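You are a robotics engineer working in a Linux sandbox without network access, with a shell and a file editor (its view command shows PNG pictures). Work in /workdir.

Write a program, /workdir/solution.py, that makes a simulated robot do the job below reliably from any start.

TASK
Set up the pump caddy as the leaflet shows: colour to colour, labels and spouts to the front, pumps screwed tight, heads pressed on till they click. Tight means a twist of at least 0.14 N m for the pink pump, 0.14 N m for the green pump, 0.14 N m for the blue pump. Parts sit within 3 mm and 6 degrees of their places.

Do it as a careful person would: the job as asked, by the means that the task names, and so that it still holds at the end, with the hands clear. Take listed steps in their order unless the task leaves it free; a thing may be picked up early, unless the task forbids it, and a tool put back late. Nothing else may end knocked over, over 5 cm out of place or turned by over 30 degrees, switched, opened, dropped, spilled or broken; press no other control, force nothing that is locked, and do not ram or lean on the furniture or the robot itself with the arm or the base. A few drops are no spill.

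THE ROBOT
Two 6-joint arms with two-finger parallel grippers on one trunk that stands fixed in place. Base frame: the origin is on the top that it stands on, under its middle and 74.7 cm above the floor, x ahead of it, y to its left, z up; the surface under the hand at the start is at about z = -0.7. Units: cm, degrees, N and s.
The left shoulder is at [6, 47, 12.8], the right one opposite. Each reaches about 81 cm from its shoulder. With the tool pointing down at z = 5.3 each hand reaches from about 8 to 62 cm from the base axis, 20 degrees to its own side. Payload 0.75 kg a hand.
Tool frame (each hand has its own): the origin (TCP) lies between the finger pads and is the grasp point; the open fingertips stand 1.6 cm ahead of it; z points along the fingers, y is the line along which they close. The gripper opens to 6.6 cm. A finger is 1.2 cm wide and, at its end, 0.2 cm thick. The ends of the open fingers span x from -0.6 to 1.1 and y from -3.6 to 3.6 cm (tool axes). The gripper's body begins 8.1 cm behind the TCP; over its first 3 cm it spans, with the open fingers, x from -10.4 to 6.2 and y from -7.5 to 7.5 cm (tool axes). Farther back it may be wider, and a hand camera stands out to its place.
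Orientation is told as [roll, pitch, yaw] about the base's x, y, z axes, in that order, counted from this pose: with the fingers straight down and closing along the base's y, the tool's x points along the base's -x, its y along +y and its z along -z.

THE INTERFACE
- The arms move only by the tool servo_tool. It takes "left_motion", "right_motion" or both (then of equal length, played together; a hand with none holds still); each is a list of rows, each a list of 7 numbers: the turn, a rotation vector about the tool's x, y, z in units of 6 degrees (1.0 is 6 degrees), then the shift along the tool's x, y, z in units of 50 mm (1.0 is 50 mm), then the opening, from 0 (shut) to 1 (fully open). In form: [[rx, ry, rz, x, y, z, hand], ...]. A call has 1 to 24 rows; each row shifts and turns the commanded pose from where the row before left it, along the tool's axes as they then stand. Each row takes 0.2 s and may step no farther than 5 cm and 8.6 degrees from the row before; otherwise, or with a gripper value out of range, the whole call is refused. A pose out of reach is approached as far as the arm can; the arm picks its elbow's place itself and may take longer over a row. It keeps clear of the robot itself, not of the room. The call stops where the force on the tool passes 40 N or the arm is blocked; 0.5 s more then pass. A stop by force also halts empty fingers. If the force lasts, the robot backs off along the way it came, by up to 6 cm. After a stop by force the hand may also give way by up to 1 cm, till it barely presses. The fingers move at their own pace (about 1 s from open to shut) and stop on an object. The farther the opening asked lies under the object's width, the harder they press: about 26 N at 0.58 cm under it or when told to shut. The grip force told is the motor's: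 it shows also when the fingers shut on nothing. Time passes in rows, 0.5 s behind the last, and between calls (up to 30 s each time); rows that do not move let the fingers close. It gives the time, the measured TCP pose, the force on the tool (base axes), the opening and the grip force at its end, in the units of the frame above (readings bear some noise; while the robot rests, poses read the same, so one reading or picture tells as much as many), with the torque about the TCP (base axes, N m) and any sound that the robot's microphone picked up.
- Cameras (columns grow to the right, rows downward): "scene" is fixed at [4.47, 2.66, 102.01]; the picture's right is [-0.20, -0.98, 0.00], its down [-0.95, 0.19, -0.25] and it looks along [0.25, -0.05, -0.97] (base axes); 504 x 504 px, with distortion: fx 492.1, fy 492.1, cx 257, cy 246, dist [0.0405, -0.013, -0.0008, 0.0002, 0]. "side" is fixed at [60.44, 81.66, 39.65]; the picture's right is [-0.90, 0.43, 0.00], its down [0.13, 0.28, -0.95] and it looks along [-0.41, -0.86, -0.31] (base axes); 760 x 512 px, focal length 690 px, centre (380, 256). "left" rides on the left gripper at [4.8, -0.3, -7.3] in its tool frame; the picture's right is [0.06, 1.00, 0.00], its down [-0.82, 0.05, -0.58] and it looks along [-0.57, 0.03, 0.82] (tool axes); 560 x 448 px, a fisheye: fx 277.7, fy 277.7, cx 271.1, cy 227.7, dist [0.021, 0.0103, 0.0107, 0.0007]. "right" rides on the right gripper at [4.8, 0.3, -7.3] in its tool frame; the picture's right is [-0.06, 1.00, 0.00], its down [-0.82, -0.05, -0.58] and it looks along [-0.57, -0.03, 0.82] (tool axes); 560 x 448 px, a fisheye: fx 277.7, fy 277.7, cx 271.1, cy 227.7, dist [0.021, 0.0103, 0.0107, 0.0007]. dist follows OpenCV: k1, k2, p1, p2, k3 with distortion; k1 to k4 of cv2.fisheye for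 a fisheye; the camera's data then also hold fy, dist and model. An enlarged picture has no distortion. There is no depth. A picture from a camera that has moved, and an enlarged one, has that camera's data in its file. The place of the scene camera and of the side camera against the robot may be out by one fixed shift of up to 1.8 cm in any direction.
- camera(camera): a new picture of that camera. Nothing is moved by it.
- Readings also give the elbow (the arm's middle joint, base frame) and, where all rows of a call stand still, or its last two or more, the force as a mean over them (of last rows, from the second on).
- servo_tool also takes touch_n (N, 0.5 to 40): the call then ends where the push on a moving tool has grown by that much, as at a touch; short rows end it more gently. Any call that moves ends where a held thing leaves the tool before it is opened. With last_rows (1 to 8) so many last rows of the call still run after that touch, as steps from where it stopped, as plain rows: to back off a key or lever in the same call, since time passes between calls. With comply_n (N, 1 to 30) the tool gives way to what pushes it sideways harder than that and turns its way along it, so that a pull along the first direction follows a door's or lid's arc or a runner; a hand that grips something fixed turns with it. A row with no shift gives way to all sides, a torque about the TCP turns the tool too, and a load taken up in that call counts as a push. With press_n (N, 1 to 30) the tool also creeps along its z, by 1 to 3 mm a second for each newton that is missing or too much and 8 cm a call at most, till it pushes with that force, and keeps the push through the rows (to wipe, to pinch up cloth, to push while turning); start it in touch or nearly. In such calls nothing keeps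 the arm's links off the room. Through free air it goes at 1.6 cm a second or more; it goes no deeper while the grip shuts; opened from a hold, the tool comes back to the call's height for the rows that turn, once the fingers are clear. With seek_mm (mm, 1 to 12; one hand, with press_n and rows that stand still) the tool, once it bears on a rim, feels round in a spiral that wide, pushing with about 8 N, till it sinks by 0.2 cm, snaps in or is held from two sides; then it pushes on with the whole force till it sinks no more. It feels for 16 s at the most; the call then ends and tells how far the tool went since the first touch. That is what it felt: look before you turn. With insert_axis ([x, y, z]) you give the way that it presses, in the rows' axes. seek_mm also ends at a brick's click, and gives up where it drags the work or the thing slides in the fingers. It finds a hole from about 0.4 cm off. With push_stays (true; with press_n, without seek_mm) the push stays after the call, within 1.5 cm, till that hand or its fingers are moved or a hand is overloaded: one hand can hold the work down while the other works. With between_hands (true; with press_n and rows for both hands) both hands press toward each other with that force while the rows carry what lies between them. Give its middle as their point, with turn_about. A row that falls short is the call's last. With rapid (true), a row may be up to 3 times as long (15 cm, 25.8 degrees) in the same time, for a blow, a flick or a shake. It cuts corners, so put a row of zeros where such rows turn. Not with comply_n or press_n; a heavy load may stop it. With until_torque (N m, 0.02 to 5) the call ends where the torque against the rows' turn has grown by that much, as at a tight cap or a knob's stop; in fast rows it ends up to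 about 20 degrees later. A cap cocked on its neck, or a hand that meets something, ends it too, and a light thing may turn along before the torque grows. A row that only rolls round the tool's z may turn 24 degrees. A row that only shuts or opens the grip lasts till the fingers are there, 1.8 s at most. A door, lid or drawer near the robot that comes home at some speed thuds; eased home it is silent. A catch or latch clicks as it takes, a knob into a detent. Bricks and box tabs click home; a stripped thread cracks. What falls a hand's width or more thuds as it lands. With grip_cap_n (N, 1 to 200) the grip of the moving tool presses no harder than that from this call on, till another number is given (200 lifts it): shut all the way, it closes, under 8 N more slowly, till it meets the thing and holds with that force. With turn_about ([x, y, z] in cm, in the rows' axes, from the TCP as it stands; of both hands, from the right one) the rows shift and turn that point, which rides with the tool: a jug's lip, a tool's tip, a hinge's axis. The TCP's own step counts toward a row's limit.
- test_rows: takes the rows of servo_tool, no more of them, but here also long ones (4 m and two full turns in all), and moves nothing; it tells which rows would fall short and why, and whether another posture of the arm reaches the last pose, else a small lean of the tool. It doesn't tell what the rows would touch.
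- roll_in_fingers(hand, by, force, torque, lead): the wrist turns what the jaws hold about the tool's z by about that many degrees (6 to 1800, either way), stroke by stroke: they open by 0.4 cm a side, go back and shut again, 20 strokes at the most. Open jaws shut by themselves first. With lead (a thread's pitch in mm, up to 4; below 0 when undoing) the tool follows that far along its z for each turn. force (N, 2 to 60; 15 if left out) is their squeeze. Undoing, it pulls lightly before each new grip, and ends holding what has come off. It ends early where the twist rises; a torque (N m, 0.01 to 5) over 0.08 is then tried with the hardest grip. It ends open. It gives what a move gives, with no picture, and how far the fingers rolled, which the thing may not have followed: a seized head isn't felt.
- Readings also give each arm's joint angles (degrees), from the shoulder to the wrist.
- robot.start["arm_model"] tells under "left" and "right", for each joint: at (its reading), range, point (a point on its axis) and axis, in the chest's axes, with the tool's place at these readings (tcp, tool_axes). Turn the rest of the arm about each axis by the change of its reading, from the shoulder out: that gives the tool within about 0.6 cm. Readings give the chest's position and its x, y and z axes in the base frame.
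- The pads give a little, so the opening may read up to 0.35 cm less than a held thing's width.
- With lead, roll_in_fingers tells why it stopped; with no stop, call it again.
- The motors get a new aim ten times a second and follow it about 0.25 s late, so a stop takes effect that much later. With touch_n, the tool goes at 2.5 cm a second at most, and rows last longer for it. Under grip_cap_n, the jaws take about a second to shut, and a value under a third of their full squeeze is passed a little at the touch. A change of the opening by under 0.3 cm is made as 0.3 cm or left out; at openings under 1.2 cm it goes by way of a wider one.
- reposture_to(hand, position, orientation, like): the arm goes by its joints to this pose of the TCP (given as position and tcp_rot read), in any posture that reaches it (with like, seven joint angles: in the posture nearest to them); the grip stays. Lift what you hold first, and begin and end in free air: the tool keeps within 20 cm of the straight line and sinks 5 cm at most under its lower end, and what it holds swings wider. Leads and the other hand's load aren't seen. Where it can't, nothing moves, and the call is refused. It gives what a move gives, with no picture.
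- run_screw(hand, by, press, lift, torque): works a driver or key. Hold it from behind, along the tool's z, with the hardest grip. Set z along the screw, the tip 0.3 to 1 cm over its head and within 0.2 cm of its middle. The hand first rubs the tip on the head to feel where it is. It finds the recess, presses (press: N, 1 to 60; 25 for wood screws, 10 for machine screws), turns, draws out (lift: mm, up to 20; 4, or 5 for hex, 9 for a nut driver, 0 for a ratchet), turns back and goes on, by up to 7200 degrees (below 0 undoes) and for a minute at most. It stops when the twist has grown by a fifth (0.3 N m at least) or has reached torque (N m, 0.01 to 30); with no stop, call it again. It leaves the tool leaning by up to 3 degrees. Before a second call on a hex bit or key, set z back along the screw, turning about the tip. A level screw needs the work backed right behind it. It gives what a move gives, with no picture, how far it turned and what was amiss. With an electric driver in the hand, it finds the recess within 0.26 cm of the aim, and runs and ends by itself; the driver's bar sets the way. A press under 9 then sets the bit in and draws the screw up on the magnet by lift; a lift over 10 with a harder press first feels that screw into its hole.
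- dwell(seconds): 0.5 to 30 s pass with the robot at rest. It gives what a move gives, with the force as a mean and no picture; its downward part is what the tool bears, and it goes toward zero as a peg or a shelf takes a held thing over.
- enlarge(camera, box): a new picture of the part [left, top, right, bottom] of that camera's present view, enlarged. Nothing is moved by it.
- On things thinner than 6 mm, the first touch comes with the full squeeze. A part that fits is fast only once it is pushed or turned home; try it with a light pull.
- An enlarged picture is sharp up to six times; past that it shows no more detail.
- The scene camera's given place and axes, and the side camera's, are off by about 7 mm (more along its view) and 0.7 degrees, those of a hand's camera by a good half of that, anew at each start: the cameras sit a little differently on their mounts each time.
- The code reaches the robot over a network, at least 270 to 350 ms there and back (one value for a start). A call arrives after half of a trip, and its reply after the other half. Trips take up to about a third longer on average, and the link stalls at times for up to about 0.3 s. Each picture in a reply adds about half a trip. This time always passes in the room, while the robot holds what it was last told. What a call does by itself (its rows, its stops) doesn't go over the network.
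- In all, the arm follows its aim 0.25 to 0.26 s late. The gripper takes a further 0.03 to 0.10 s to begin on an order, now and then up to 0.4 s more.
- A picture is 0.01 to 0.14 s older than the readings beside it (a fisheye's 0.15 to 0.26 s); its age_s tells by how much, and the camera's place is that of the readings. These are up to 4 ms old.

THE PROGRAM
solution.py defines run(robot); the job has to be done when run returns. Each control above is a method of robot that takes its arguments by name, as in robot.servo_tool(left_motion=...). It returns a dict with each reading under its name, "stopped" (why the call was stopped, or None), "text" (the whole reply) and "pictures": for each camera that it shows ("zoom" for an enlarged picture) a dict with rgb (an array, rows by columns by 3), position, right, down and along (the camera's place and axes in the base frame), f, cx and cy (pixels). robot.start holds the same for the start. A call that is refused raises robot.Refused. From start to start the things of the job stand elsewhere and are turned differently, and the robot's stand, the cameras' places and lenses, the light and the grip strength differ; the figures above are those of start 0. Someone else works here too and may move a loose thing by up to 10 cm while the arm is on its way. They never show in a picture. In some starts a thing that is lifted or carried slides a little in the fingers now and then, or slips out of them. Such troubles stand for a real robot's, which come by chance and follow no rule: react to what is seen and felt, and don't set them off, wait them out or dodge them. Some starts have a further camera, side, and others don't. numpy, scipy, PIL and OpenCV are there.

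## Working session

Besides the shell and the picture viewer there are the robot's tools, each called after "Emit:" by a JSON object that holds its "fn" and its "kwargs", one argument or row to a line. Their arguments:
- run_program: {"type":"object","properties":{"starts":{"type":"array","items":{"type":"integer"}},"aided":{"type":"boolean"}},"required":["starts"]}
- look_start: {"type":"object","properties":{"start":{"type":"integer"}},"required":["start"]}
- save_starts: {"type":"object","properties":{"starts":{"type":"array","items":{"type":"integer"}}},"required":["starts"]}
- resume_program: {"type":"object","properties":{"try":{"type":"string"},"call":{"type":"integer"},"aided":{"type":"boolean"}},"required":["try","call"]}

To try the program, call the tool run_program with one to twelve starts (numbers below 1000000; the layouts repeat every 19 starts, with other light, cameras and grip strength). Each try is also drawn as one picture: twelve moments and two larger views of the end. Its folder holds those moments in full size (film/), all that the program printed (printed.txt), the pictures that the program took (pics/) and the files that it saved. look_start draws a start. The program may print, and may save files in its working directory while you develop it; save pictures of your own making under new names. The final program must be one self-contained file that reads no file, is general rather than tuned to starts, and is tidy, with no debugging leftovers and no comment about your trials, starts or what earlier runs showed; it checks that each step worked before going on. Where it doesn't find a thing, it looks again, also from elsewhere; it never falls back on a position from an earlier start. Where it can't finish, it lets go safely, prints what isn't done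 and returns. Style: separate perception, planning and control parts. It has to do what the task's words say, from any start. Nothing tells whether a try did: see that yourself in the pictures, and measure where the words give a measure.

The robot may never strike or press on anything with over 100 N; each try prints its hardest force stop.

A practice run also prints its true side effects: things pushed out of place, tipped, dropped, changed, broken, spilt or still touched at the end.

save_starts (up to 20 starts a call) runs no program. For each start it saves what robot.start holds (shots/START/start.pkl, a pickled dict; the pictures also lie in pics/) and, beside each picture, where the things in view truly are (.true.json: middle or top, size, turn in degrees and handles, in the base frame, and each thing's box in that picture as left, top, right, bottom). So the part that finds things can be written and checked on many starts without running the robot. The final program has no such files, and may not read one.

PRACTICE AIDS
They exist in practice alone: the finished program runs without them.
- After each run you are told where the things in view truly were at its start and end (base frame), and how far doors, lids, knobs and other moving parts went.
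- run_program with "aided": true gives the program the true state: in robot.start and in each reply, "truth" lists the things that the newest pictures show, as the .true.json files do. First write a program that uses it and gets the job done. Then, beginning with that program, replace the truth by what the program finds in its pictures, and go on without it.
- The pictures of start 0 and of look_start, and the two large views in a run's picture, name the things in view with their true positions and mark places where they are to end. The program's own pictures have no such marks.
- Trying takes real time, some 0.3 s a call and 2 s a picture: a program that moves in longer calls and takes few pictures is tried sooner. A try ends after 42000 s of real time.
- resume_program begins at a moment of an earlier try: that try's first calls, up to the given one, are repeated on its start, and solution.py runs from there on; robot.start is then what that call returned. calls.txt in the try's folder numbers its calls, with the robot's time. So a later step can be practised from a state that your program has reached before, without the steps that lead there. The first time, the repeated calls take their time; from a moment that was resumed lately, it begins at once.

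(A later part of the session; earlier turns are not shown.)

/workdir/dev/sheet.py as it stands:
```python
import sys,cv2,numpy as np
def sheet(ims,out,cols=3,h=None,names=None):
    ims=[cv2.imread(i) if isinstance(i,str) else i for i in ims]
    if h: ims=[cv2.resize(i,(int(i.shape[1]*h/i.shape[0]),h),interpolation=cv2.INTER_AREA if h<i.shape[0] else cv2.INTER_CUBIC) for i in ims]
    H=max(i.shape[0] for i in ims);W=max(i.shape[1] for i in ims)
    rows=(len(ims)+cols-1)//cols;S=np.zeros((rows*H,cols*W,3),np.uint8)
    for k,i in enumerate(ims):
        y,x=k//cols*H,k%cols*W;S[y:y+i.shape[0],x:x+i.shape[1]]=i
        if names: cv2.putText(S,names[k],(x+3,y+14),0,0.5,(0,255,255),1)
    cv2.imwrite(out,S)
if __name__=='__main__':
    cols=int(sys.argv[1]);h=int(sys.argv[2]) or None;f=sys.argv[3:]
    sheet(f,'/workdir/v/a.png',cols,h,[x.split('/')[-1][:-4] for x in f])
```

```bash
cd /workdir/dev && cat kv.py dv.py | head -80
```

```text
# usage: kv.py RUN cols height crop(0/1) call[,call..]|name  -> v/a.png
from dv import *
def load(run):
    d=glob.glob(f'/workdir/runs/{run}*')[0]
    return sum((pickle.load(open(f,'rb')) for f in sorted(glob.glob(d+'/log*.pkl'))),[]),pickle.load(open(d+'/kept.pkl','rb'))
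def pic(L,e):
    data=list(L[e['call']][2]['pictures'].values())[0]; p=Picture(data,e['white']); p.pose=e['pose']; return p
def overlay(L,es,k=2,crop=False,marks=True):
    p=pic(L,es[-1]); im=cv2.resize(bgr(p),None,fx=k,fy=k,interpolation=cv2.INTER_CUBIC)
    for e in es if marks else ():
        for x,y,m,s in e['marks']: cv2.circle(im,(int((x+.5)*k*16-8),int((y+.5)*k*16-8)),8*k,(0,255,0) if abs(m)<1.3 and s>.25 else (0,0,255) if s>.25 else (255,0,255),-1,cv2.LINE_AA,4)
    m=es[-1]['marks']
    if crop and len(m):
        c=(m[:,:2].min(0)+m[:,:2].max(0))/2*k; r=int((np.ptp(m[:,:2],axis=0).max()/2+15)*k); x,y=c.astype(int)
        im=cv2.copyMakeBorder(im,r,r,r,r,0)[y:y+2*r,x:x+2*r]
    return im
if __name__=='__main__':
    run,cols,h,crop,sel=sys.argv[1:6]; L,K=load(run)
    if sel[0].isdigit(): calls=[int(c) for c in sel.split(',')]
    else: calls=sorted({e['call'] for e in K if sel in e['things'][0][0]})
    ims=[]
    for c in calls:
        es=[e for e in K if e['call']==c]
        ims.append(overlay(L,es,3 if int(crop) else 2,int(crop)) if es else np.ascontiguousarray(list(L[c][2]['pictures'].values())[0]['rgb'][...,::-1]))
    sheet(ims,'/workdir/v/a.png',int(cols),int(h),[str(c) for c in calls])
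import glob,pickle,sys,json,time
for _p in sorted(glob.glob('/workdir/src/*.py')): exec(compile(open(_p).read(),_p,'exec'))
from sheet import sheet
np.set_printoptions(precision=2,suppress=True,linewidth=190,floatmode='fixed',sign=' ')
def rpy2R(rpy): return Rotation.from_euler('xyz',rpy,degrees=True).as_matrix()@FINGERS_DOWN
def read_pose(o,h): return pose(rpy2R(o[h+'_tcp_rot']),o[h+'_position'])
def bgr(p): return np.ascontiguousarray((np.clip(p.rgb*0.9,0,1)*255).astype(np.uint8)[...,::-1])
def draw(p,fit=None,things=(),k=2):
    im=cv2.resize(bgr(p),None,fx=k,fy=k,interpolation=cv2.INTER_CUBIC)
    def dot(u,c): cv2.circle(im,(int((u[0]+.5)*k*16-8),int((u[1]+.5)*k*16-8)),18,c,-1,cv2.LINE_AA,4)
    if fit:
        for thing,points,normals,targets,sure,trust in fit.matches:
            px=p.project(apply(thing.pose,points)); m=fit.misses(thing,points,normals,targets)
            for u,mm,s in zip(px,m,sure): dot(u,(0,255,0) if abs(mm)<1.3 and s>.25 else (0,0,255) if s>.25 else (255,0,255))
    for t in things:
        eye=apply(inverse(t.pose),p.pose[:3,3])
        for line in [s.outline(eye) for s in t.shape.solids]+[m.points for m in t.shape.marks]:
            line=np.vstack([np.linspace(a,b,6) for a,b in zip(line,np.roll(line,-1,0))])
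            px=np.clip(p.project(apply(t.pose,line)),-3000,3000); cv2.polylines(im,[((px+.5)*k*16-8).astype(np.int32)],True,(0,255,255),1,cv2.LINE_AA,4)
    return im
def truth_pose(c,yaw,h): return level_pose(c[0],c[1],c[2]-h,yaw*DEG)
def fmt(tw): return str(tw/np.r_[1,1,1,DEG,DEG,DEG])
VERBOSE=[False]
def log(*a):
    if VERBOSE[0]: print(*a)
def keep_picture(*a): pass
```

```bash
cd /workdir && cat src/25_parts.py
```

```text
class Space:
    """Tells how near points come to a set of things."""

    def __init__(self, things):
        placed = [(solid, thing.pose) for thing in things for solid in thing.shape.solids]
        self.middles = np.array([apply(T, solid.middle) for solid, T in placed])
        self.radii = np.array([solid.radius for solid, _ in placed])
        self.normals = [solid.normals @ T[:3, :3].T for solid, T in placed]
        self.offsets = [solid.offsets + normals @ T[:3, 3] for (solid, T), normals in zip(placed, self.normals)]

    def clearance(self, points, limit=4.0):
        bounds = cdist(self.middles, points) - self.radii[:, None]
        for k in np.flatnonzero(bounds.min(1) < limit):
            near = points[bounds[k] < limit]
            if len(near):
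                limit = min(limit, (near @ self.normals[k].T - self.offsets[k]).max(1).min())
        return limit


class Grip:
    """A way to hold a part: `tool` is the tool's pose in the part's frame."""

    def __init__(self, point, closing_deg, lean_deg, pad, width, cost=0.0):
        """The pad point (in the tool's frame) lies on the part's point; the fingers lean about their closing line."""
        closing = rot(Z * closing_deg * DEG) @ Y
        along = rot(closing * lean_deg * DEG) @ -Z
        R = np.c_[np.cross(closing, along), closing, along]
        self.tool, self.point = pose(R, point - R @ pad), np.asarray(point, float)
        self.lean, self.width = lean_deg, width
        self.cost = cost + (lean_deg / 35) ** 2 * (1.0 if lean_deg < 0 else 1.5)


class Part(Thing):
    """One of the things to be put together. `pose` is None until it has been found."""

    kind = None
    FULL_TURN = 2 * math.pi
    period = FULL_TURN  # turned about its own axis by this, its outline is the same; 0 if round
    turns = (0.0,)  # turns about its own axis that make no difference to the job
    ups = (Z,)  # which of its own directions mostly point up when it lies loose
    flanks = ()  # which ones may point up when it is laid down on the way to being set upright
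    mass = 0.02  # kg
    spare = 1.6  # how much wider than the part the fingers open to take it
    approach = 5.0  # the straight stretch along the fingers before a grip and after letting go
    gates = ()  # the heights over its seat at which it has to find its way into an opening, the highest first
    lead_in = 0.65  # how far it is lowered past a gate to tell that it is in
    proud = 0.0  # how high over its seat it stands until it is screwed or pressed home
    clings = False  # whether it is apt to stay on a finger that has let go of it
    play = 0.12  # how far from where its seat is thought to be it can sit
    seating_force = 6.0  # N
    grips = ()

    def __init__(self, colour, shape, seat, host):
        super().__init__(f"{colour} {self.kind}" if colour else self.kind, shape, None)
        self.colour = colour
        self.own_seat, self.host = seat, host  # its place in the frame of the thing that takes it
        self.guest = None  # the part that it takes in turn
        self.seated = False  # whether the last look showed it in its seat
        self.caught = False  # whether a thread or a catch holds it there
        self.fastened = not self.proud
        self.last_seen = np.zeros(3)
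        self.body = [s for s in shape.solids if s.edge == colour or not colour]
        corners = np.vstack([s.vertices for s in self.body])
        self.middle = (corners.min(0) + corners.max(0)) / 2

    @property
    def seat(self):
        return self.host.pose @ self.own_seat

    @property
    def hosts(self):
        """The things that bear it, from its own host down to the caddy."""
        return [self.host] + (self.host.hosts if isinstance(self.host, Part) else [])

    @property
    def upright(self):
        return tilt_of(self.pose) < 25 * DEG

    @property
    def all_ups(self):
        """Directions of its own, evenly spread, that stand for all the ways in which it can lie askew."""
        return [rot(Z * turn) @ rot(X * tilt) @ Z for tilt in np.linspace(0, math.pi, 9)
                for turn in np.linspace(0, self.period, max(1, round(2.5 * self.period * math.sin(tilt))), endpoint=False)]

    @property
    def host_in_place(self):
        return all(host.seated for host in self.hosts[:-1])

    @property
    def ready_to_seat(self):
        return True

    @property
    def done(self):
        return self.seated and self.fastened and self.faces_front

    @property
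    def faces_front(self):
        yaw = yaw_of(inverse(self.seat) @ self.pose)
        return not self.period or min(abs(wrap(yaw - turn)) for turn in self.turns) < 4.5 * DEG

    @property
    def turned_to_fit(self):
        return self.faces_front

    def steady(self, place):
        """Whether it can stay in this pose without leaning on something."""
        return True

    def shows_to(self, eye, others):
        """How well a camera there would see whether it sits right, from 0 to 1."""
        return 1.0

    def over_seat(self, place, within=1.5):
        return self.host_in_place and place is not None and np.linalg.norm(place[:2, 3] - self.seat[:2, 3]) < within

    def note(self, place):
        """Takes in a measured pose. In its seat the part stands upright, within its play."""
        self.pose, self.last_seen = place, apply(place, self.middle)
        self.seated = (self.over_seat(place, 0.2 + self.play) and self.ready_to_seat and self.turned_to_fit
                       and tilt_of(place) < 5 * DEG and -0.4 < self.height_over_seat < 0.3 + 1.3 * self.proud)
        if self.seated:
            offset = np.clip((place - self.seat)[:3, 3], [-self.play, -self.play, 0], [self.play, self.play, 2 * self.proud])
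            self.pose = level_pose(*self.seat[:3, 3] + offset, yaw_of(place))
        elif not self.over_seat(place):
            self.caught, self.fastened = False, not self.proud

    @property
    def height_over_seat(self):
        """Of its highest point."""
        return apply(self.pose, self.shape.vertices)[:, 2].max() - apply(self.seat, self.shape.vertices)[:, 2].max()

    def lose(self):
        if self.pose is not None:
            self.last_seen = apply(self.pose, self.middle)
        self.pose, self.seated = None, False

    def resting(self, up, yaw, x, y, ground):
        """The pose in which it rests on the ground with its middle over (x, y)."""
        R = rot(Z * yaw) @ rot_between(up, Z)
        middle = R @ self.middle
        return pose(R, [x - middle[0], y - middle[1], ground - (self.shape.vertices @ R[2]).min()])

    def rests(self):
        """Which of its own directions may point up when it is put down on the way, the preferred one first."""
        return [Z] + ([] if self.upright else sorted(self.flanks, key=lambda up: -up @ self.pose[2, :3])[:2])

    def lift(self, place):
        """How far it is to be drawn straight up from this pose."""
        return 2.0 + (self.gates[0] if self.over_seat(place) else 0.0)


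class Trough(Part):
    kind, period, turns, gates = "trough", math.pi, (0.0, math.pi), (CADDY_SIZE[2] - SLOT_FLOOR,)
    grips = [Grip([x, 0, TROUGH_SIZE[2]], 0, lean, [0.3, 0, 1.0], TROUGH_SIZE[1], abs(x + 2.5) / 5)
             for x in (-2.5, 0.0, 2.5) for lean in (0, -15, -30, -45, 15, 30)]

    def __init__(self, caddy):
        super().__init__(None, trough_shape(), level_pose(0, SLOT_Y, SLOT_FLOOR), caddy)

    def steady(self, place):
        return abs(place[2, :3]).max() > math.cos(16 * DEG)


class Bottle(Part):
    kind, period, ups, gates = "bottle", math.pi / 2, (Z, Y), (CADDY_SIZE[2] - POCKET_FLOOR,)
    flanks, mass, approach, seating_force = (X, Y, -X, -Y), 0.2, 6.5, 10.0
    grips = [Grip([0, 0, height], closing, lean, [0.2, 0, FINGERTIP - depth], BOTTLE_WIDTH, cost)
             for height, depth, cost, leans in ((7.4, 1.0, 0.0, (0, -15, -30, -45, 15, 30)),
                                                (5.8, 0.4, 0.5, (-45, -60, -75, 45, 60)),
                                                (4.8, 0.5, 0.0, (-90, 90)),
                                                (2.8, 0.4, 1.0, (-90, 90, -115, 115)),
                                                (5.5, -0.4, 2.0, (-60, -90, 60, 90)),
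                                                (4.5, -1.35, 6.0, (-90, 90)))
             for closing in (0, 90, 180, 270) for lean in leans]

    def __init__(self, colour, caddy, x):
        super().__init__(colour, bottle_shape(colour), level_pose(x, POCKET_Y, POCKET_FLOOR), caddy)
        self.forget_label()

    @property
    def ready_to_seat(self):
        return self.label_known

    def shows_to(self, eye, others):
        """Counts the sides that may bear the label."""
        normals = np.array([self.pose[:3, :3] @ rot(Z * k * math.pi / 2) @ -Y
                            for k in ([0] if self.label_known else np.flatnonzero(self.sides >= min(0, self.sides.max())))])
        points = apply(self.pose, LABEL_HEIGHT * Z) + normals * BOTTLE_WIDTH / 2
        return (ramp((unit(eye - points) * normals).sum(1), 0.3, 0.5) * ~hidden(eye, points, others)).sum()

    def note(self, place):
        super().note(place)
        self.reshape()

    def lose(self):
        super().lose()
        self.forget_label()

    def reshape(self):
        """Out of its seat, its shape includes the parts that are fast on it."""
        fast = [] if self.seated or self.guest is None else [self.guest.caught, self.guest.guest.caught]
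        self.shape = bottle_shape(self.colour, self.label_known, sum(fast))

    def forget_label(self):
        self.label_known = False
        self.sides = np.zeros(4)  # for each side, from the front round to the right: above 0 a label, below 0 plain
        self.reshape()

    def note_sides(self, verdicts):
        """Takes in what a picture showed of its sides, and turns the pose's front to the label once that is sure."""
        self.sides = self.sides + verdicts
        best, second = np.argsort(-self.sides, kind="stable")[:2]
        self.label_known = self.sides[best] > max(0, self.sides[second]) or self.sides[best] == 0 > self.sides[second]
        if self.label_known:
            self.pose, self.sides = self.pose @ pose(rot(Z * best * math.pi / 2)), np.roll(self.sides, -best)
        self.note(self.pose)


class Pump(Part):
    kind, period, turns, ups = "pump", 0.0, np.arange(24) * 15 * DEG, (Z, unit([0, 1, 0.17]))
    gates = (TUBE_LENGTH + BOTTLE_HEIGHT - COLLAR_SEAT, BOTTLE_HEIGHT - COLLAR_SEAT)
    flanks, lead_in, proud, play, clings = ups[1:], 0.52, 0.75, 0.25, True
    grips = [Grip([0, 0, 1.15 if lean else 1.0], 0, lean, [0.25 if lean else 0.0, 0, 1.0], 2 * COLLAR_RADIUS)
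             for lean in (0, -15, -30, -45, -60, -85, 15, 30, 45, 60, 85)]
    twisting_grips = [Grip([0, 0, 1.0], closing, 0, [0, 0, 1.0], 2 * COLLAR_RADIUS) for closing in range(0, 360, 10)]

    def __init__(self, colour, bottle):
        super().__init__(colour, pump_shape(colour), level_pose(0, 0, COLLAR_SEAT), bottle)
        bottle.guest = self

    def resting(self, up, yaw, x, y, ground):
        """Upright, it hangs in the rack."""
        return level_pose(x, y, RACK_HEIGHT, yaw) if up[2] == 1 else super().resting(up, yaw, x, y, ground)

    def rests(self):
        return super().rests()[1:]

    def lift(self, place):
        return super().lift(place) if self.over_seat(place) or tilt_of(place) > 25 * DEG else TUBE_LENGTH + 1.5


class Head(Part):
    kind, gates, spare, approach = "head", (STEM_TOP - HEAD_SEAT,), 1.2, 4.5
    lead_in, proud, play, seating_force = 0.47, 0.4, 0.25, 10.0
    grips = [Grip([0, 0, 1.75], side + off, lean, [0.2, 0, 0.8], 2 * HEAD_RADIUS, (off / 40) ** 2)
             for side in (90, 270) for off in (0, -18, 18, -35, 35) for lean in (0, -15, -30, -45, 15, 30, 45)]
    pressing_grips = [Grip([0, 0, 1.75], side + off, lean, [0.2, 0, 0.8], 2 * HEAD_RADIUS, cost + (off / 40) ** 2 + abs(lean) / 3)
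                      for side, cost in ((90, 0.4), (270, 0.0)) for off in (0, -18, 18, -35, 35) for lean in (0, -8, 8, -15, 15)]

    def __init__(self, colour, pump):
        super().__init__(colour, head_shape(colour), level_pose(0, 0, HEAD_SEAT), pump)
        pump.guest = self

    @property
    def seat(self):
        """The spout points to the caddy's front, however the pump is turned."""
        return pose(self.hosts[-1].pose[:3, :3], apply(self.host.pose, self.own_seat[:3, 3]))

    @property
    def turned_to_fit(self):
        return True

    def turn_told_by(self, points):
        return (points[:, 1] < -2.0).sum() >= 7

    def shows_to(self, eye, others):
        """The spout does not stand out against a thing of its own colour."""
        spout = apply(self.pose, box_corners((-0.7, 0.7), (-2.5, -3.4, -SPOUT_REACH), (1.75,)))
        return 1.0 - hidden(eye, spout, others, colour=self.colour).mean()


def ground_level(x, y):
    """The height of the work top."""
    return 0.0 if y > BOARD_FRONT and x < BOARD_END else -BOARD_THICKNESS


def in_work_area(x, y):
    return abs(x) < 52 and -34 < y < LEAFLET_FOOT


class World:
    """What is known about the work place. `base` is the pose of the robot's base frame in it."""

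    def __init__(self, order, base):
        self.base = base
        self.caddy = Thing("caddy", caddy_shape(order), np.eye(4))
        self.leaflet = Thing("leaflet", leaflet_shape(), np.eye(4))
        self.top = Thing("top", WORK_TOP, np.eye(4))
        self.rack = None
        self.trough = Trough(self.caddy)
        self.bottles = [Bottle(colour, self.caddy, k * POCKET_PITCH) for colour, k in zip(order, (-1, 0, 1))]
        self.pumps = [Pump(bottle.colour, bottle) for bottle in self.bottles]
        self.heads = [Head(pump.colour, pump) for pump in self.pumps]
        self.steps = [[self.trough], self.bottles, self.pumps, self.heads]
        self.parts = sum(self.steps, [])

    def add_rack(self):
        """The rack stands under the pumps that hang in it."""
        points = np.array([p.pose[:2, 3] for p in self.pumps if p.pose is not None and p.upright and not p.seated])
        if len(points) > 1:
            a, b = max(itertools.combinations(points, 2), key=lambda ends: np.linalg.norm(ends[0] - ends[1]))
            place = level_pose(*(a + b) / 2, 0, heading(b - a) - math.pi / 2)
            self.rack = Thing("rack", rack_shape(), place)

    def move_caddy(self, place):
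        for part in [part for part in self.parts if part.over_seat(part.pose)]:
            part.pose = place @ inverse(self.caddy.pose) @ part.pose
            part.last_seen = apply(part.pose, part.middle)
        self.caddy.pose = place

    def things(self, *without):
        """The things on the work top whose poses are known; a bottle out of its seat stands for what is fast on it."""
        parts = [part for part in self.parts if part.pose is not None and (part.host_in_place or not part.caught)]
        return [t for t in (self.caddy, self.leaflet, self.rack, *parts) if t is not None and t not in without]

    def obstacles(self, *without):
        fixtures = [self.top, Thing("next", NEXT_STATION, np.eye(4)), Thing("stands", ROBOT_STANDS, self.base)]
        return self.things(*without) + [t for t in fixtures if t not in without]

    def surface(self, x, y):
        """The height of the caddy or else of the work top."""
        on_caddy = np.all(abs(apply(inverse(self.caddy.pose), [x, y, 0])) < CADDY_SIZE / 2)
        return CADDY_SIZE[2] if on_caddy else ground_level(x, y)

    def bears(self, part, place):
        """Whether a part can rest in a pose: not sunk into the work top, and steady on it or leaning on something."""
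        points = apply(place, part.shape.skin)
        lowest, grounds = points[:, 2].min(), [ground_level(x, y) for x, y, _ in points]
        if lowest < min(grounds) - 0.5:
            return False
        return lowest < max(grounds) + 0.6 and part.steady(place) or Space(self.obstacles(part, self.top)).clearance(points) < 0.5
```

```bash
cd /workdir/dev && python3 kv.py 023_start192 3 520 0 487,489,499,501,508,516 && ls -la ../v/a.png
```

```text
-rw-r--r-- 1 agent agent 2563822 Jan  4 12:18 ../v/a.png
```

View /workdir/v/a.png

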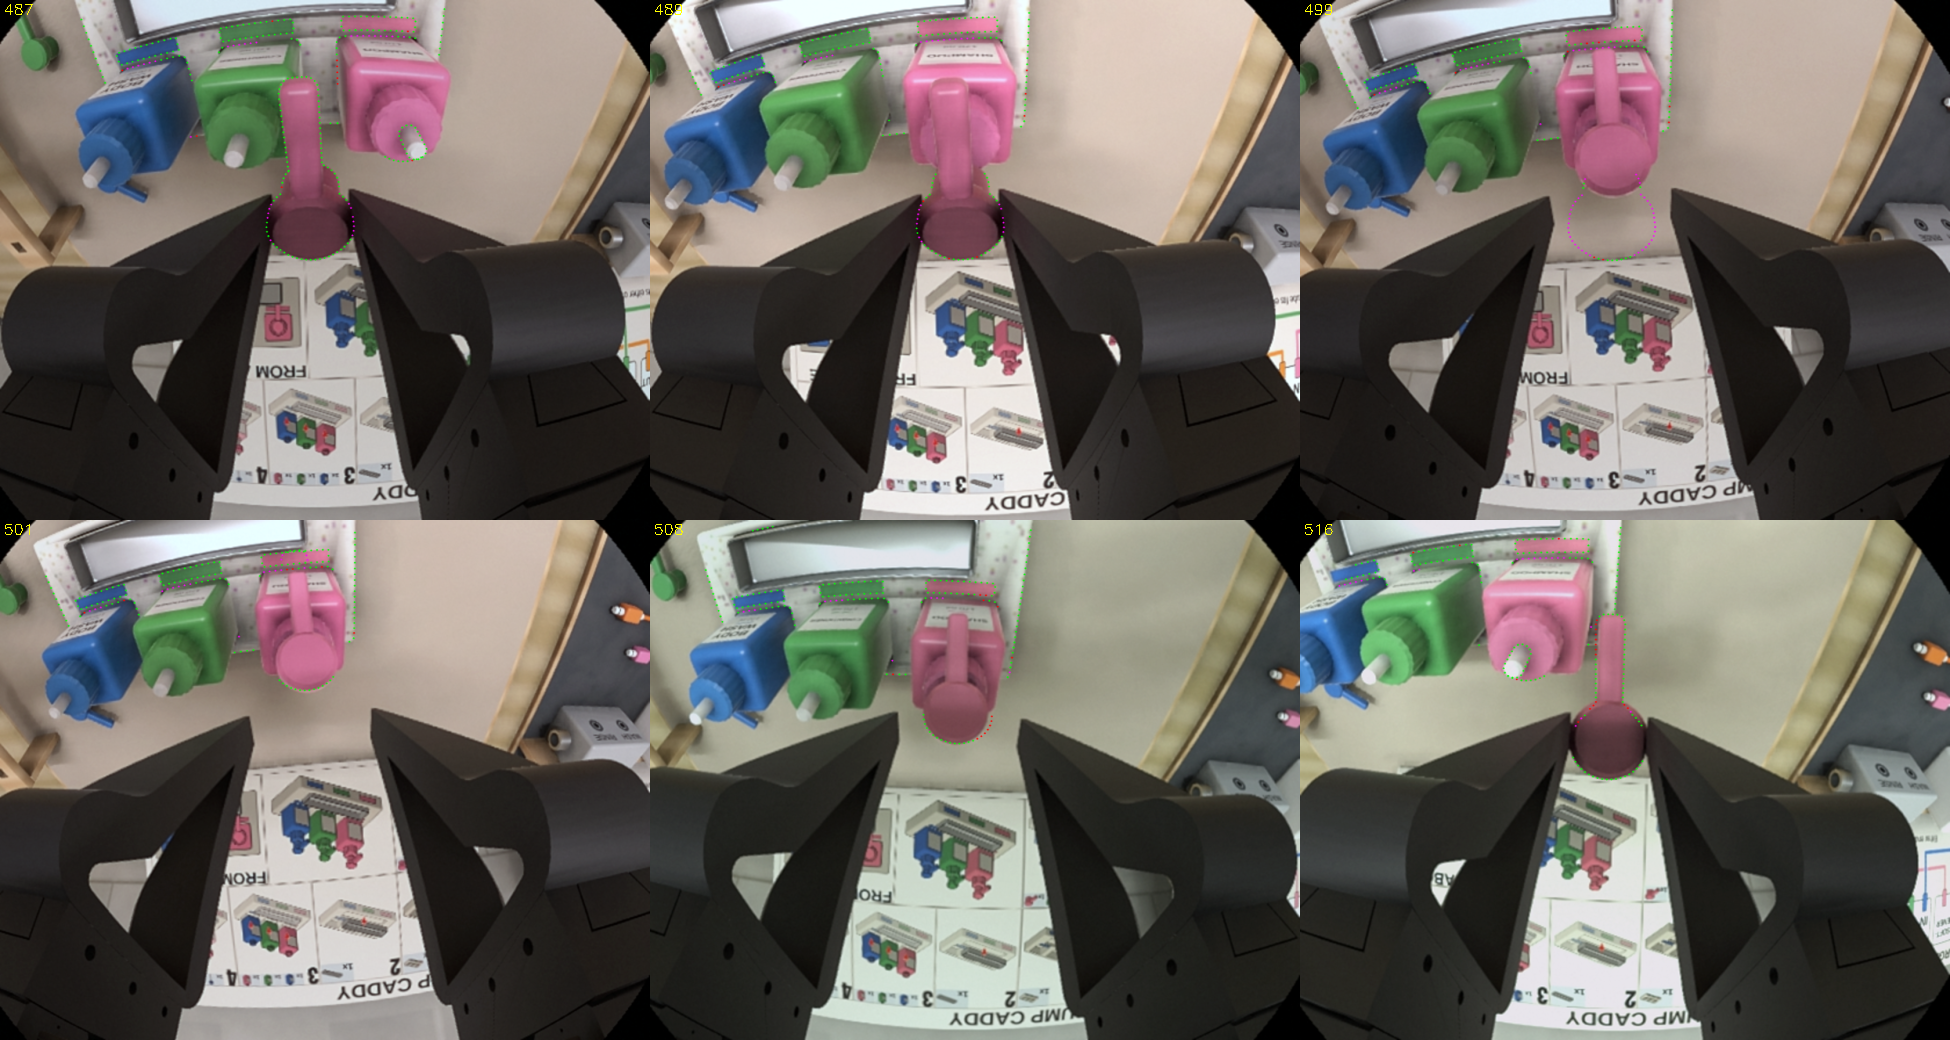

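```bash
cd /workdir && awk '/LEG pink head/{f=1} f' runs/023_start192/log.txt | sed -n '61,140p' | grep -v " fix " | cut -c1-170; grep -h "sunk to.*of 0.62" runs/023_*/log.txt | awk '{print $(NF-2)}' | tr '\n' ' '
```

```text
[524 915] measure pink head sup 0.00 n 5 [-0.10 -0.31  0.00  0.00 -0.00 -0.45] at [-7.13  2.43 15.11]
[524 915] measure pink head sup 0.00 n 4 [-0.02 -0.29  0.00  0.44 -0.03 -0.07] at [-7.05  2.45 15.11]
[524 915] along? pink head None
[526 918] measure pink head sup 0.00 n 4 [-0.01 -0.10 -0.00  0.01 -0.00  0.01] at [-7.17  2.59 13.23]
[526 918] measure pink head sup 0.00 n 4 [-0.01 -1.12  0.00  0.01 -0.00 -0.64] at [-7.17  1.58 13.23]
[526 918] measure pink head sup 0.00 n 4 [-0.03 -0.10 -0.00  0.14 -0.06  0.19] at [-7.19  2.59 13.23]
[526 918] TROUBLE pink head the pink head is not where it was
[533 928] measure caddy sup 0.68 n 218 [-0.01  0.00  0.00  0.00  0.00 -0.01] at [-0.01  0.00  0.00]
[533 928] measure caddy sup 0.68 n 218 [-0.01  0.00  0.00  0.00  0.00 -0.01] at [-0.01  0.00  0.00]
[534 928] measure pink head sup 0.53 n 51 [-0.03  0.13  0.02 -0.02  0.01 -0.49] at [-4.82 -3.85  3.62]
[534 928] measure pink head sup 0.56 n 54 [-0.03  0.14  0.01 -0.02  0.01 -0.44] at [-4.81 -3.84  3.61]
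[534 928] pink head cand 0.70 sup 0.53 [-4.82 -3.85  3.62] [ 0.00  0.00  1.00]
[534 928] measure pink head sup 0.30 n 29 [ 0.11  0.01  0.01 -0.01  0.00 -2.39] at [-4.72 -3.62  3.61]
[534 928] measure pink head sup 0.28 n 27 [ 0.11  0.02 -0.00 -0.01  0.00 -2.30] at [-4.72 -3.61  3.60]
[534 928] pink head cand 0.61 sup 0.30 [-4.72 -3.62  3.61] [ 0.00 -0.00  1.00]
[534 928] measure pink head sup 0.73 n 71 [-0.07  0.02 -0.01 -0.02  0.01  2.59] at [-5.06 -3.73  3.59]
[534 928] measure pink head sup 0.75 n 72 [-0.07  0.02  0.00 -0.02  0.01  2.64] at [-5.06 -3.73  3.60]
[534 928] pink head cand 0.76 sup 0.73 [-5.06 -3.73  3.59] [ 0.00  0.00  1.00]
[538 938] measure trough sup 0.95 n 95 [ 0.03 -0.04  0.01 -0.11 -0.07  0.12] at [-0.04 -3.46  2.61]
[538 938] inspect trough True True False (array([-0.04, -3.46,  2.61]), '-179.9')
[538 938] measure pink bottle sup 0.99 n 85 [-0.03  0.09  0.06  0.05  0.05 -0.74] at [-7.24  2.74  0.86]
[538 938] pink bottle side 0 coloured 0.00 facing 0.62
[538 938] inspect pink bottle True True False (array([-7.24,  2.74,  0.86]), '-1.2')
[538 938] measure green bottle sup 0.96 n 79 [ 0.09  0.11  0.03 -0.04  0.02 -2.01] at [ 0.04  2.72  0.83]
[538 938] green bottle side 0 coloured 0.00 facing 0.60
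[538 938] inspect green bottle True True False (array([ 0.04,  2.72,  0.83]), '-1.7')
[538 938] measure blue bottle sup 1.00 n 37 [ 0.02  0.04 -0.03 -0.02  0.02 -1.47] at [ 7.30  2.79  0.77]
[538 938] blue bottle side 0 coloured 0.00 facing 0.52
[538 938] blue bottle side 3 coloured 0.95 facing 0.48
[538 938] inspect blue bottle True True False (array([ 7.30,  2.79,  0.77]), '-0.9')
[540 942] measure pink head sup 0.56 n 18 [ 0.08 -0.00  0.01 -0.00 -0.02  1.85] at [-4.98 -3.74  3.61]
[540 942] measure pink head sup 0.39 n 13 [ 0.18 -0.25  0.01  0.00 -0.00 -0.70] at [-4.89 -3.98  3.60]
[540 942] measure pink head sup 0.64 n 21 [ 0.23  0.11 -0.16  1.29  1.69  3.81] at [-4.83 -3.62  3.44]
[540 942] measure pink head sup 0.58 n 19 [ 0.05  0.11  0.02 -0.00 -0.01  0.85] at [-4.98 -3.67  3.62]
[540 942] measure pink head sup 0.45 n 15 [ 0.21 -0.04  0.00  0.00  0.00 -1.37] at [-4.83 -3.83  3.60]
[540 942] measure pink head sup 0.58 n 19 [ 0.03  0.09  0.10  1.06 -1.56 -0.24] at [-5.00 -3.70  3.70]
[540 942] measure pink head sup 0.00 n 11 [ 0.06 -0.06 -0.01  0.00  0.00 -0.32] at [-7.16  2.61 12.38]
[540 942] measure pink head sup 0.00 n 11 [ 0.06 -0.08 -0.00 -0.00 -0.00 -0.47] at [-7.16  2.58 12.39]
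[540 942] measure pink head sup 0.00 n 11 [ 0.08 -0.05 -0.02 -0.11 -0.08 -0.54] at [-7.15  2.62 12.37]
[540 942] measure pink head sup 0.56 n 18 [ 0.00 -0.08 -0.13  2.04  1.19 -2.97] at [-4.85 -3.92  3.86]
[540 942] measure pink head sup 0.39 n 13 [ 0.25 -0.17  0.28 -0.28 -5.26  5.25] at [-5.10 -3.75  3.55]
[540 942] measure pink head sup 0.53 n 18 [ 0.37  0.31 -0.41  0.93  1.77  3.65] at [-4.56 -3.17  3.22]
[540 942] measure pink head sup 0.50 n 15 [ 0.10 -0.00  0.09 -0.26 -2.28  3.52] at [-5.09 -3.98  3.71]
[540 942] measure pink head sup 0.52 n 15 [ 0.07 -0.01 -0.15  1.06  1.72 -0.34] at [-4.48 -3.62  5.59]
[540 942] measure pink head sup 0.85 n 17 [ 0.08  0.12  0.05 -1.37  0.23  0.90] at [-4.12 -3.43  5.36]
[540 942] measure pink head sup 0.72 n 29 [ 0.08  0.02  0.09  1.30  0.84 -2.29] at [-8.18 -4.19  8.70]
[540 942] measure pink head sup 0.72 n 13 [ 0.01 -0.04  0.07  0.89 -1.39  0.89] at [-3.90 -3.13  4.66]
[540 942] measure pink head sup 0.53 n 17 [ 0.11  0.10 -0.15  2.37  1.76  3.77] at [-4.66 -3.77  5.88]
[540 942] measure pink head sup 0.66 n 27 [ 0.21 -0.01 -0.11  1.68  1.56  1.48] at [-8.16 -4.11  8.98]
[540 942] measure pink head sup 0.68 n 26 [ 0.05 -0.09  0.01  0.51 -0.16 -3.14] at [-4.85 -3.86  6.82]
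[540 942] measure pink head sup 0.50 n 16 [ 0.09  0.03  0.02  0.44  1.87 -1.60] at [-4.72 -3.49  3.02]
[540 942] measure pink head sup 1.00 n 13 [ 0.05  0.13 -0.02 -0.90  1.55  0.13] at [-3.99 -3.30  5.06]
[540 942] examine pink head (array([-3.99, -3.30,  5.06]), array([-0.00, -0.27, -0.96]))
[542 951] measure pink head sup 1.00 n 16 [-0.13 -0.29  0.03 -0.12 -0.26  1.04] at [-4.12 -3.59  5.08]
[542 951] examine pink head (array([-4.12, -3.59,  5.08]), array([-0.01, -0.27, -0.96]))
[542 951] TROUBLE pink head no arm can bring the pink head to its place
[548 980] measure caddy sup 0.70 n 222 [-0.01  0.00  0.00  0.00  0.00 -0.01] at [-0.01  0.00  0.00]
[548 980] measure caddy sup 0.69 n 223 [-0.01  0.00  0.00  0.00  0.00 -0.01] at [-0.01  0.00  0.00]
[552 989] measure trough sup 0.95 n 102 [ 0.00  0.00  0.01 -0.12 -0.06  0.00] at [-0.04 -3.46  2.61]
[552 989] inspect trough True True False (array([-0.04, -3.46,  2.61]), '-179.9')
[552 989] measure pink bottle sup 0.98 n 83 [-0.00  0.01  0.04  0.05  0.02 -0.01] at [-7.24  2.74  0.84]
[552 989] pink bottle side 0 coloured 0.00 facing 0.62
[552 989] inspect pink bottle True True False (array([-7.24,  2.74,  0.84]), '-1.2')
[552 989] measure green bottle sup 0.98 n 79 [ 0.01  0.02  0.02 -0.05 -0.02 -0.44] at [ 0.04  2.74  0.82]
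[552 989] green bottle side 0 coloured 0.00 facing 0.60
[552 989] inspect green bottle True True False (array([ 0.04,  2.74,  0.82]), '-2.1')
[552 989] measure blue bottle sup 1.00 n 40 [ 0.00  0.02 -0.03 -0.06 -0.01 -0.30] at [ 7.30  2.79  0.77]
[552 989] blue bottle side 0 coloured 0.00 facing 0.53
[552 989] blue bottle side 3 coloured 0.96 facing 0.48
[552 989] inspect blue bottle True True False (array([ 7.30,  2.79,  0.77]), '-1.2')
[554 992] measure pink head sup 1.00 n 15 [ 0.06  0.24  0.06  0.00  0.03 -0.43] at [-4.06 -3.36  5.14]
[554 992] examine pink head (array([-4.06, -3.36,  5.14]), array([-0.00, -0.27, -0.96]))
[554 992] TROUBLE pink head no arm can bring the pink head to its place
[560 1021] measure caddy sup 0.68 n 223 [-0.01  0.00  0.00  0.00  0.00 -0.01] at [-0.01  0.00  0.00]
0.88] 0.82] 0.78] 0.82] 0.51] 0.79] 0.82] 0.75] 0.79] 0.83] 0.87] 0.77] 0.76] 0.77] 0.69] 0.52] 0.85] 0.70] 0.76] 0.75] 0.77] 0.87] 0.71] 0.76] 0.84] 0.82] 0.80] 0.75] 0.67] 0.73] 0.74] 0.85] 0.85] 0.82] 0.83] 0.85] 0.76] 0.71] 0.76] 
```

```bash
cd /workdir && cat src/60_control.py
```

```text
# ======================================================================================
# Control
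# ======================================================================================

class Friction:
    """Each joint stops short of its aim: by its sag, and by a dead band against the way that it was moving.

    Both have a fixed share and one that grows with the joint's load. They are tracked as the arm moves.
    """

    TYPICAL = [[0, 0.17, 0, 0], [0, 0.45, -0.16, 0.08], [0, 0.3, -0.09, 0.04],
               [0, 0.12, -0.5, 0.4], [0, 0.18, 0, 0.3], [0, 0.17, 0, 0]]
    DOUBT = [[0.15, 0.08, 0, 0], [0.3, 0.2, 0.03, 0.03], [0.3, 0.2, 0.03, 0.03],
             [0.1, 0.08, 0.3, 0.3], [0.12, 0.1, 0.3, 0.3], [0.15, 0.08, 0, 0]]
    DRIFT = np.array([[0.12, 0.03], [0.25, 0.15], [0.25, 0.12], [0.1, 0.04], [0.15, 0.05], [0.15, 0.03]])

    def __init__(self):
        self.state = np.array(self.TYPICAL, float)
        self.covariance = np.array([np.diag(doubt) ** 2 for doubt in self.DOUBT])

    @staticmethod
    def terms(ways, torques):
        return np.c_[np.ones(6), ways, torques, ways * abs(torques)]

    def lead(self, ways, torques):
        return (self.terms(ways, torques) * self.state).sum(1)

    def learn(self, ways, torques, lags, travel):
        self.covariance[:, [0, 1], [0, 1]] += (self.DRIFT * np.clip(travel / 25, 0.3, 1.0)) ** 2
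        for joint in np.flatnonzero(ways):
            h, P = self.terms(ways, torques)[joint], self.covariance[joint]
            gain = P @ h / (h @ P @ h + 0.12 ** 2)
            self.state[joint] += gain * np.clip(lags[joint] - h @ self.state[joint], -1.2, 1.2)
            self.covariance[joint] = P - np.outer(gain, h @ P)
        self.state[:, [1, 3]] = np.maximum(self.state[:, [1, 3]], [0.03, 0.0])


def told_tool(reply, side):
    turn = Rotation.from_euler("xyz", reply[side + "_tcp_rot"], degrees=True).as_matrix()
    return pose(turn @ FINGERS_DOWN, reply[side + "_position"])


class Arm:
    """One arm with its hand. Poses are the tool's true ones, in the world."""

    ROW_SHIFT, ROW_TURN, ROW_ROLL, ROWS = 4.8, 8.3 * DEG, 23.0, 24
    COARSENESS = [1.5, 4.0, 2.0, 0.7, 0.7, 0.3]  # how loath each joint is to be used for a small correction
    STIFFNESS = np.array([0.75, 4.6, 4.0, 0.18, 0.65, 0.18])  # N m for each degree that a joint is held back
    MOST_GIVE = 6.0  # degrees by which a joint may be held back in pressing
    CALLS_PER_RESET = 14
    STRETCHED = 24.0  # the elbow's reading below which the arm is all but straight

    def __init__(self, robot, side):
        self.robot, self.side = robot, side
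        self.kinematics = Kinematics(robot.start, side)
        self.told_mount = inverse(told_tool(robot.start, side)) @ Picture(robot.start["pictures"][side]).told
        self.calibration = Calibration(self.kinematics, np.eye(4), self.told_mount)
        self.friction = Friction()
        self.aim = told_tool(robot.start, side)  # where the motors are told to put the tool, in the base frame
        self.aim_age = math.inf  # rows add to the aim, so it is known less well with each call
        self.opening = FULL_OPENING
        self.correction = np.eye(4)  # from the calibrated pose to the one that the last picture showed
        self.held, self.hold, self.grip = None, None, None  # the part in the fingers, its pose in the tool's frame
        self.sounds = ""
        self.read(robot.start)

    def read(self, reply):
        q = np.array(reply[self.side + "_joint angles"])[Kinematics.JOINTS]
        self.q = self.kinematics.refine(q, told_tool(reply, self.side))
        self.width = reply[self.side + "_width"]
        self.twist = reply[self.side + "_wrist_torque"][2]  # against screwing down
        self.sounds += str(reply.get("heard") or "")
        self.reply = reply  # DEV
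        return reply.get("stopped")

    def tool_at(self, q):
        return self.correction @ self.calibration.tool(q)

    @property
    def tool(self):
        return self.tool_at(self.q)

    @property
    def load(self):
        """The pose of the held part."""
        return self.tool @ self.hold

    @property
    def grips_load(self):
        return abs(self.width + 0.15 - self.grip.width) < 0.5

    @property
    def shoulder(self):
        return apply(self.calibration.base, self.kinematics.shoulder)

    @property
    def rolled(self):
        """How far the wrist stands turned in the way that screws down, in degrees."""
        return self.q @ self.kinematics.roll

    def solve(self, target):
        return self.calibration.solve(inverse(self.correction) @ target)

    def rates(self, q, point):
        """The twist at a point of the tool's frame for each degree of each joint."""
        tool, axes = self.tool_at(q), np.kron(np.eye(2), self.calibration.base[:3, :3])
        return carrying(tool[:3, 3], apply(tool, point)) @ axes @ self.kinematics.jacobian(q)[1]

    def torques(self, q):
        return self.kinematics.torques(q, self.held.mass if self.held else 0.0)

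    def lead(self, q, ways):
        return self.friction.lead(ways, self.torques(q))

    # ---- commands to the robot

    def forget_aim(self):
        self.aim_age = math.inf

    def reposture(self, q):
        """Sets the motors' aim anew, to a posture nearby; to be done in free air."""
        aim = self.kinematics.forward(q + self.lead(q, np.zeros(6)))
        turn = Rotation.from_matrix(aim[:3, :3] @ FINGERS_DOWN).as_euler("xyz", degrees=True)
        with contextlib.suppress(self.robot.Refused):
            self.read(self.robot.reposture_to(hand=self.side, position=aim[:3, 3].tolist(), orientation=turn.tolist(),
                                              like=np.insert(q, 2, 0.0).tolist()))
            self.aim, self.aim_age = aim, 0

    def play(self, moves, **options):
        """Plays moves of the tool in its own axes, one a row. Tells why it stopped, if it did."""
        for first in range(0, len(moves), self.ROWS):
            batch = moves[first:first + self.ROWS]
            rows = [np.r_[rot_vector(T[:3, :3]) / (6 * DEG), T[:3, 3] / 5, self.opening / FULL_OPENING].tolist()
                    for T in batch]
            try:
                stopped = self.read(self.robot.servo_tool(**{self.side + "_motion": rows}, **options))
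            except self.robot.Refused as refusal:
                raise Trouble(f"a move of the {self.side} arm was refused: {refusal}") from None
            self.aim, self.aim_age = rigid(functools.reduce(np.matmul, batch, self.aim)), self.aim_age + 1
            if stopped:
                log("stopped", stopped[:150])
                self.aim, self.aim_age = self.kinematics.forward(self.q), math.inf
                return stopped
        return None

    def send(self, aims):
        """Plays aims of the tool in the base frame, one a row where they are near enough."""
        steps = [self.aim]
        for end in aims:
            last = steps[-1]
            twist = twist_between(last, end)
            count = math.ceil(max(np.linalg.norm(twist[:3]) / self.ROW_SHIFT,
                                  np.linalg.norm(twist[3:]) / self.ROW_TURN, 1e-6))
            steps += [nudged(last, twist * (k + 1) / count) for k in range(count)]
        return self.play([inverse(a) @ b for a, b in zip(steps, steps[1:])])

    def roll(self, degrees, pace=ROW_ROLL, **options):
        """Turns the last joint alone, by `pace` degrees a row at most."""
        count = math.ceil(max(abs(degrees), 1e-6) / pace)
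        return self.play([pose(rot(Z * degrees * DEG / count))] * count, **options)

    def set_opening(self, opening):
        self.opening = opening
        self.play([np.eye(4)])

    # ---- moves

    def follow(self, path, free=True):
        """Leads the joints along a path, one posture a row, each ahead by what its friction takes."""
        aims, ways, turned_at, start = [], np.zeros(6), self.q.copy(), self.q
        for q in path:
            moved = q - turned_at
            ways = np.where(abs(moved) > 0.06, np.sign(moved), ways)
            turned_at = np.where((abs(moved) > 0.06) | (moved * ways > 0), q, turned_at)
            aims.append(q + self.lead(q, ways))
        stopped = self.send([self.kinematics.forward(q) for q in aims + aims[-1:] * 2])
        if free and not stopped:
            self.friction.learn(ways, self.torques(self.q), aims[-1] - self.q, abs(self.q - start).max())
        return stopped

    def travel(self, route):
        """Moves the joints evenly from posture to posture, easing off at each."""
        if self.q[2] < self.STRETCHED < route[0][2]:  # led by rows, a straight elbow might fold the wrong way
            self.reposture(self.q + (route[0] - self.q) * min(1.0, (self.STRETCHED + 10 - self.q[2]) / (route[0] - self.q)[2]))
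        elif self.aim_age > self.CALLS_PER_RESET:
            self.reposture(self.q)
        path, last, pace = [], self.q, 0.7 if self.held else 0.95
        for q in route:
            shift, turn = stride(self, last, q)
            rows = max(shift / self.ROW_SHIFT, turn / self.ROW_TURN) / pace
            speeds = np.minimum(np.minimum(np.arange(1, rows + 3), np.arange(1, rows + 3)[::-1]), 2.5)
            path += [last + (q - last) * share for share in np.cumsum(speeds) / speeds.sum()]
            last = q
        stopped = self.follow(path)
        if stopped:
            raise Trouble(f"the {self.side} arm was stopped on its way: {stopped}")

    def straight(self, target, step):
        """Postures that lead the tool straight to the target, `step` apart."""
        start = self.tool
        twist = twist_between(start, target)
        count = math.ceil(max(np.linalg.norm(twist[:3]), 15 * np.linalg.norm(twist[3:]), 1e-6) / step)
        path = [self.solve(nudged(start, twist * (k + 1) / count)) for k in range(count)]
        if any(q is None or np.any(q < self.kinematics.limits[:, 0]) or np.any(q > self.kinematics.limits[:, 1])
               for q in path) or abs(np.diff([self.q] + path, axis=0)).max() > 25:
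            raise Trouble(f"the {self.side} arm cannot reach there")
        return path

    def move(self, target, step=1.2):
        stopped = self.follow(self.straight(target, step))
        if stopped:
            raise Trouble(f"the {self.side} hand was stopped: {stopped}")

    def push(self, target, step=0.5):
        """Moves straight towards a target that the tool may not get to. Gives by how much it fell short."""
        way = unit(target[:3, 3] - self.tool[:3, 3])
        self.follow(self.straight(target, step), free=False)
        log("push left", fmt(twist_between(self.tool, target)), "F", self.reply[self.side + "_contact_force"], "w", self.width)
        return way @ (target[:3, 3] - self.tool[:3, 3])

    def press(self, target, force, point):
        """Bears straight down with a force (N) at a point of the tool's frame, keeping the tool over the target."""
        q = self.straight(shifted(target, Z * (self.tool[2, 3] - target[2, 3])), 5.0)[-1]
        give = -force * self.rates(q, point)[2] / (100 * DEG) / self.STIFFNESS
        give /= max(1.0, abs(give).max() / self.MOST_GIVE)
        aim = self.kinematics.forward(q + give + self.lead(q, np.clip((q + give - self.q) / 0.1, -1, 1)))
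        stopped = self.send([blend(self.aim, aim, share) for share in (0.4, 0.7, 1.0, 1.0)])
        log("press %.0f left" % force, fmt(twist_between(self.tool, target)), "F", self.reply[self.side + "_contact_force"], "give", give, self.reply.get("heard", ""))
        return stopped

    def relax(self):
        """Takes the push off whatever the hand touches."""
        self.follow([self.q], free=False)

    def settle(self, target, point=(0, 0, 0), shift=0.06, turn=0.7 * DEG, tries=5):
        """Corrects the last small error as it shows at a point of the tool's frame, best with the finest joints."""
        allowed = np.r_[shift, shift, 0.22, np.broadcast_to(turn, 3)]
        for n in range(tries + 1):
            tool = self.tool
            miss = carrying(tool[:3, 3], apply(tool, point)) @ twist_between(tool, target) / allowed
            if abs(miss).max() < 1 or n == tries:
                break
            J = self.rates(self.q, point) / allowed[:, None]
            self.follow([self.q + np.linalg.solve(J.T @ J + np.diag(self.COARSENESS) ** 2, J.T @ miss)])
        log("settled", n, fmt(miss * allowed))
```

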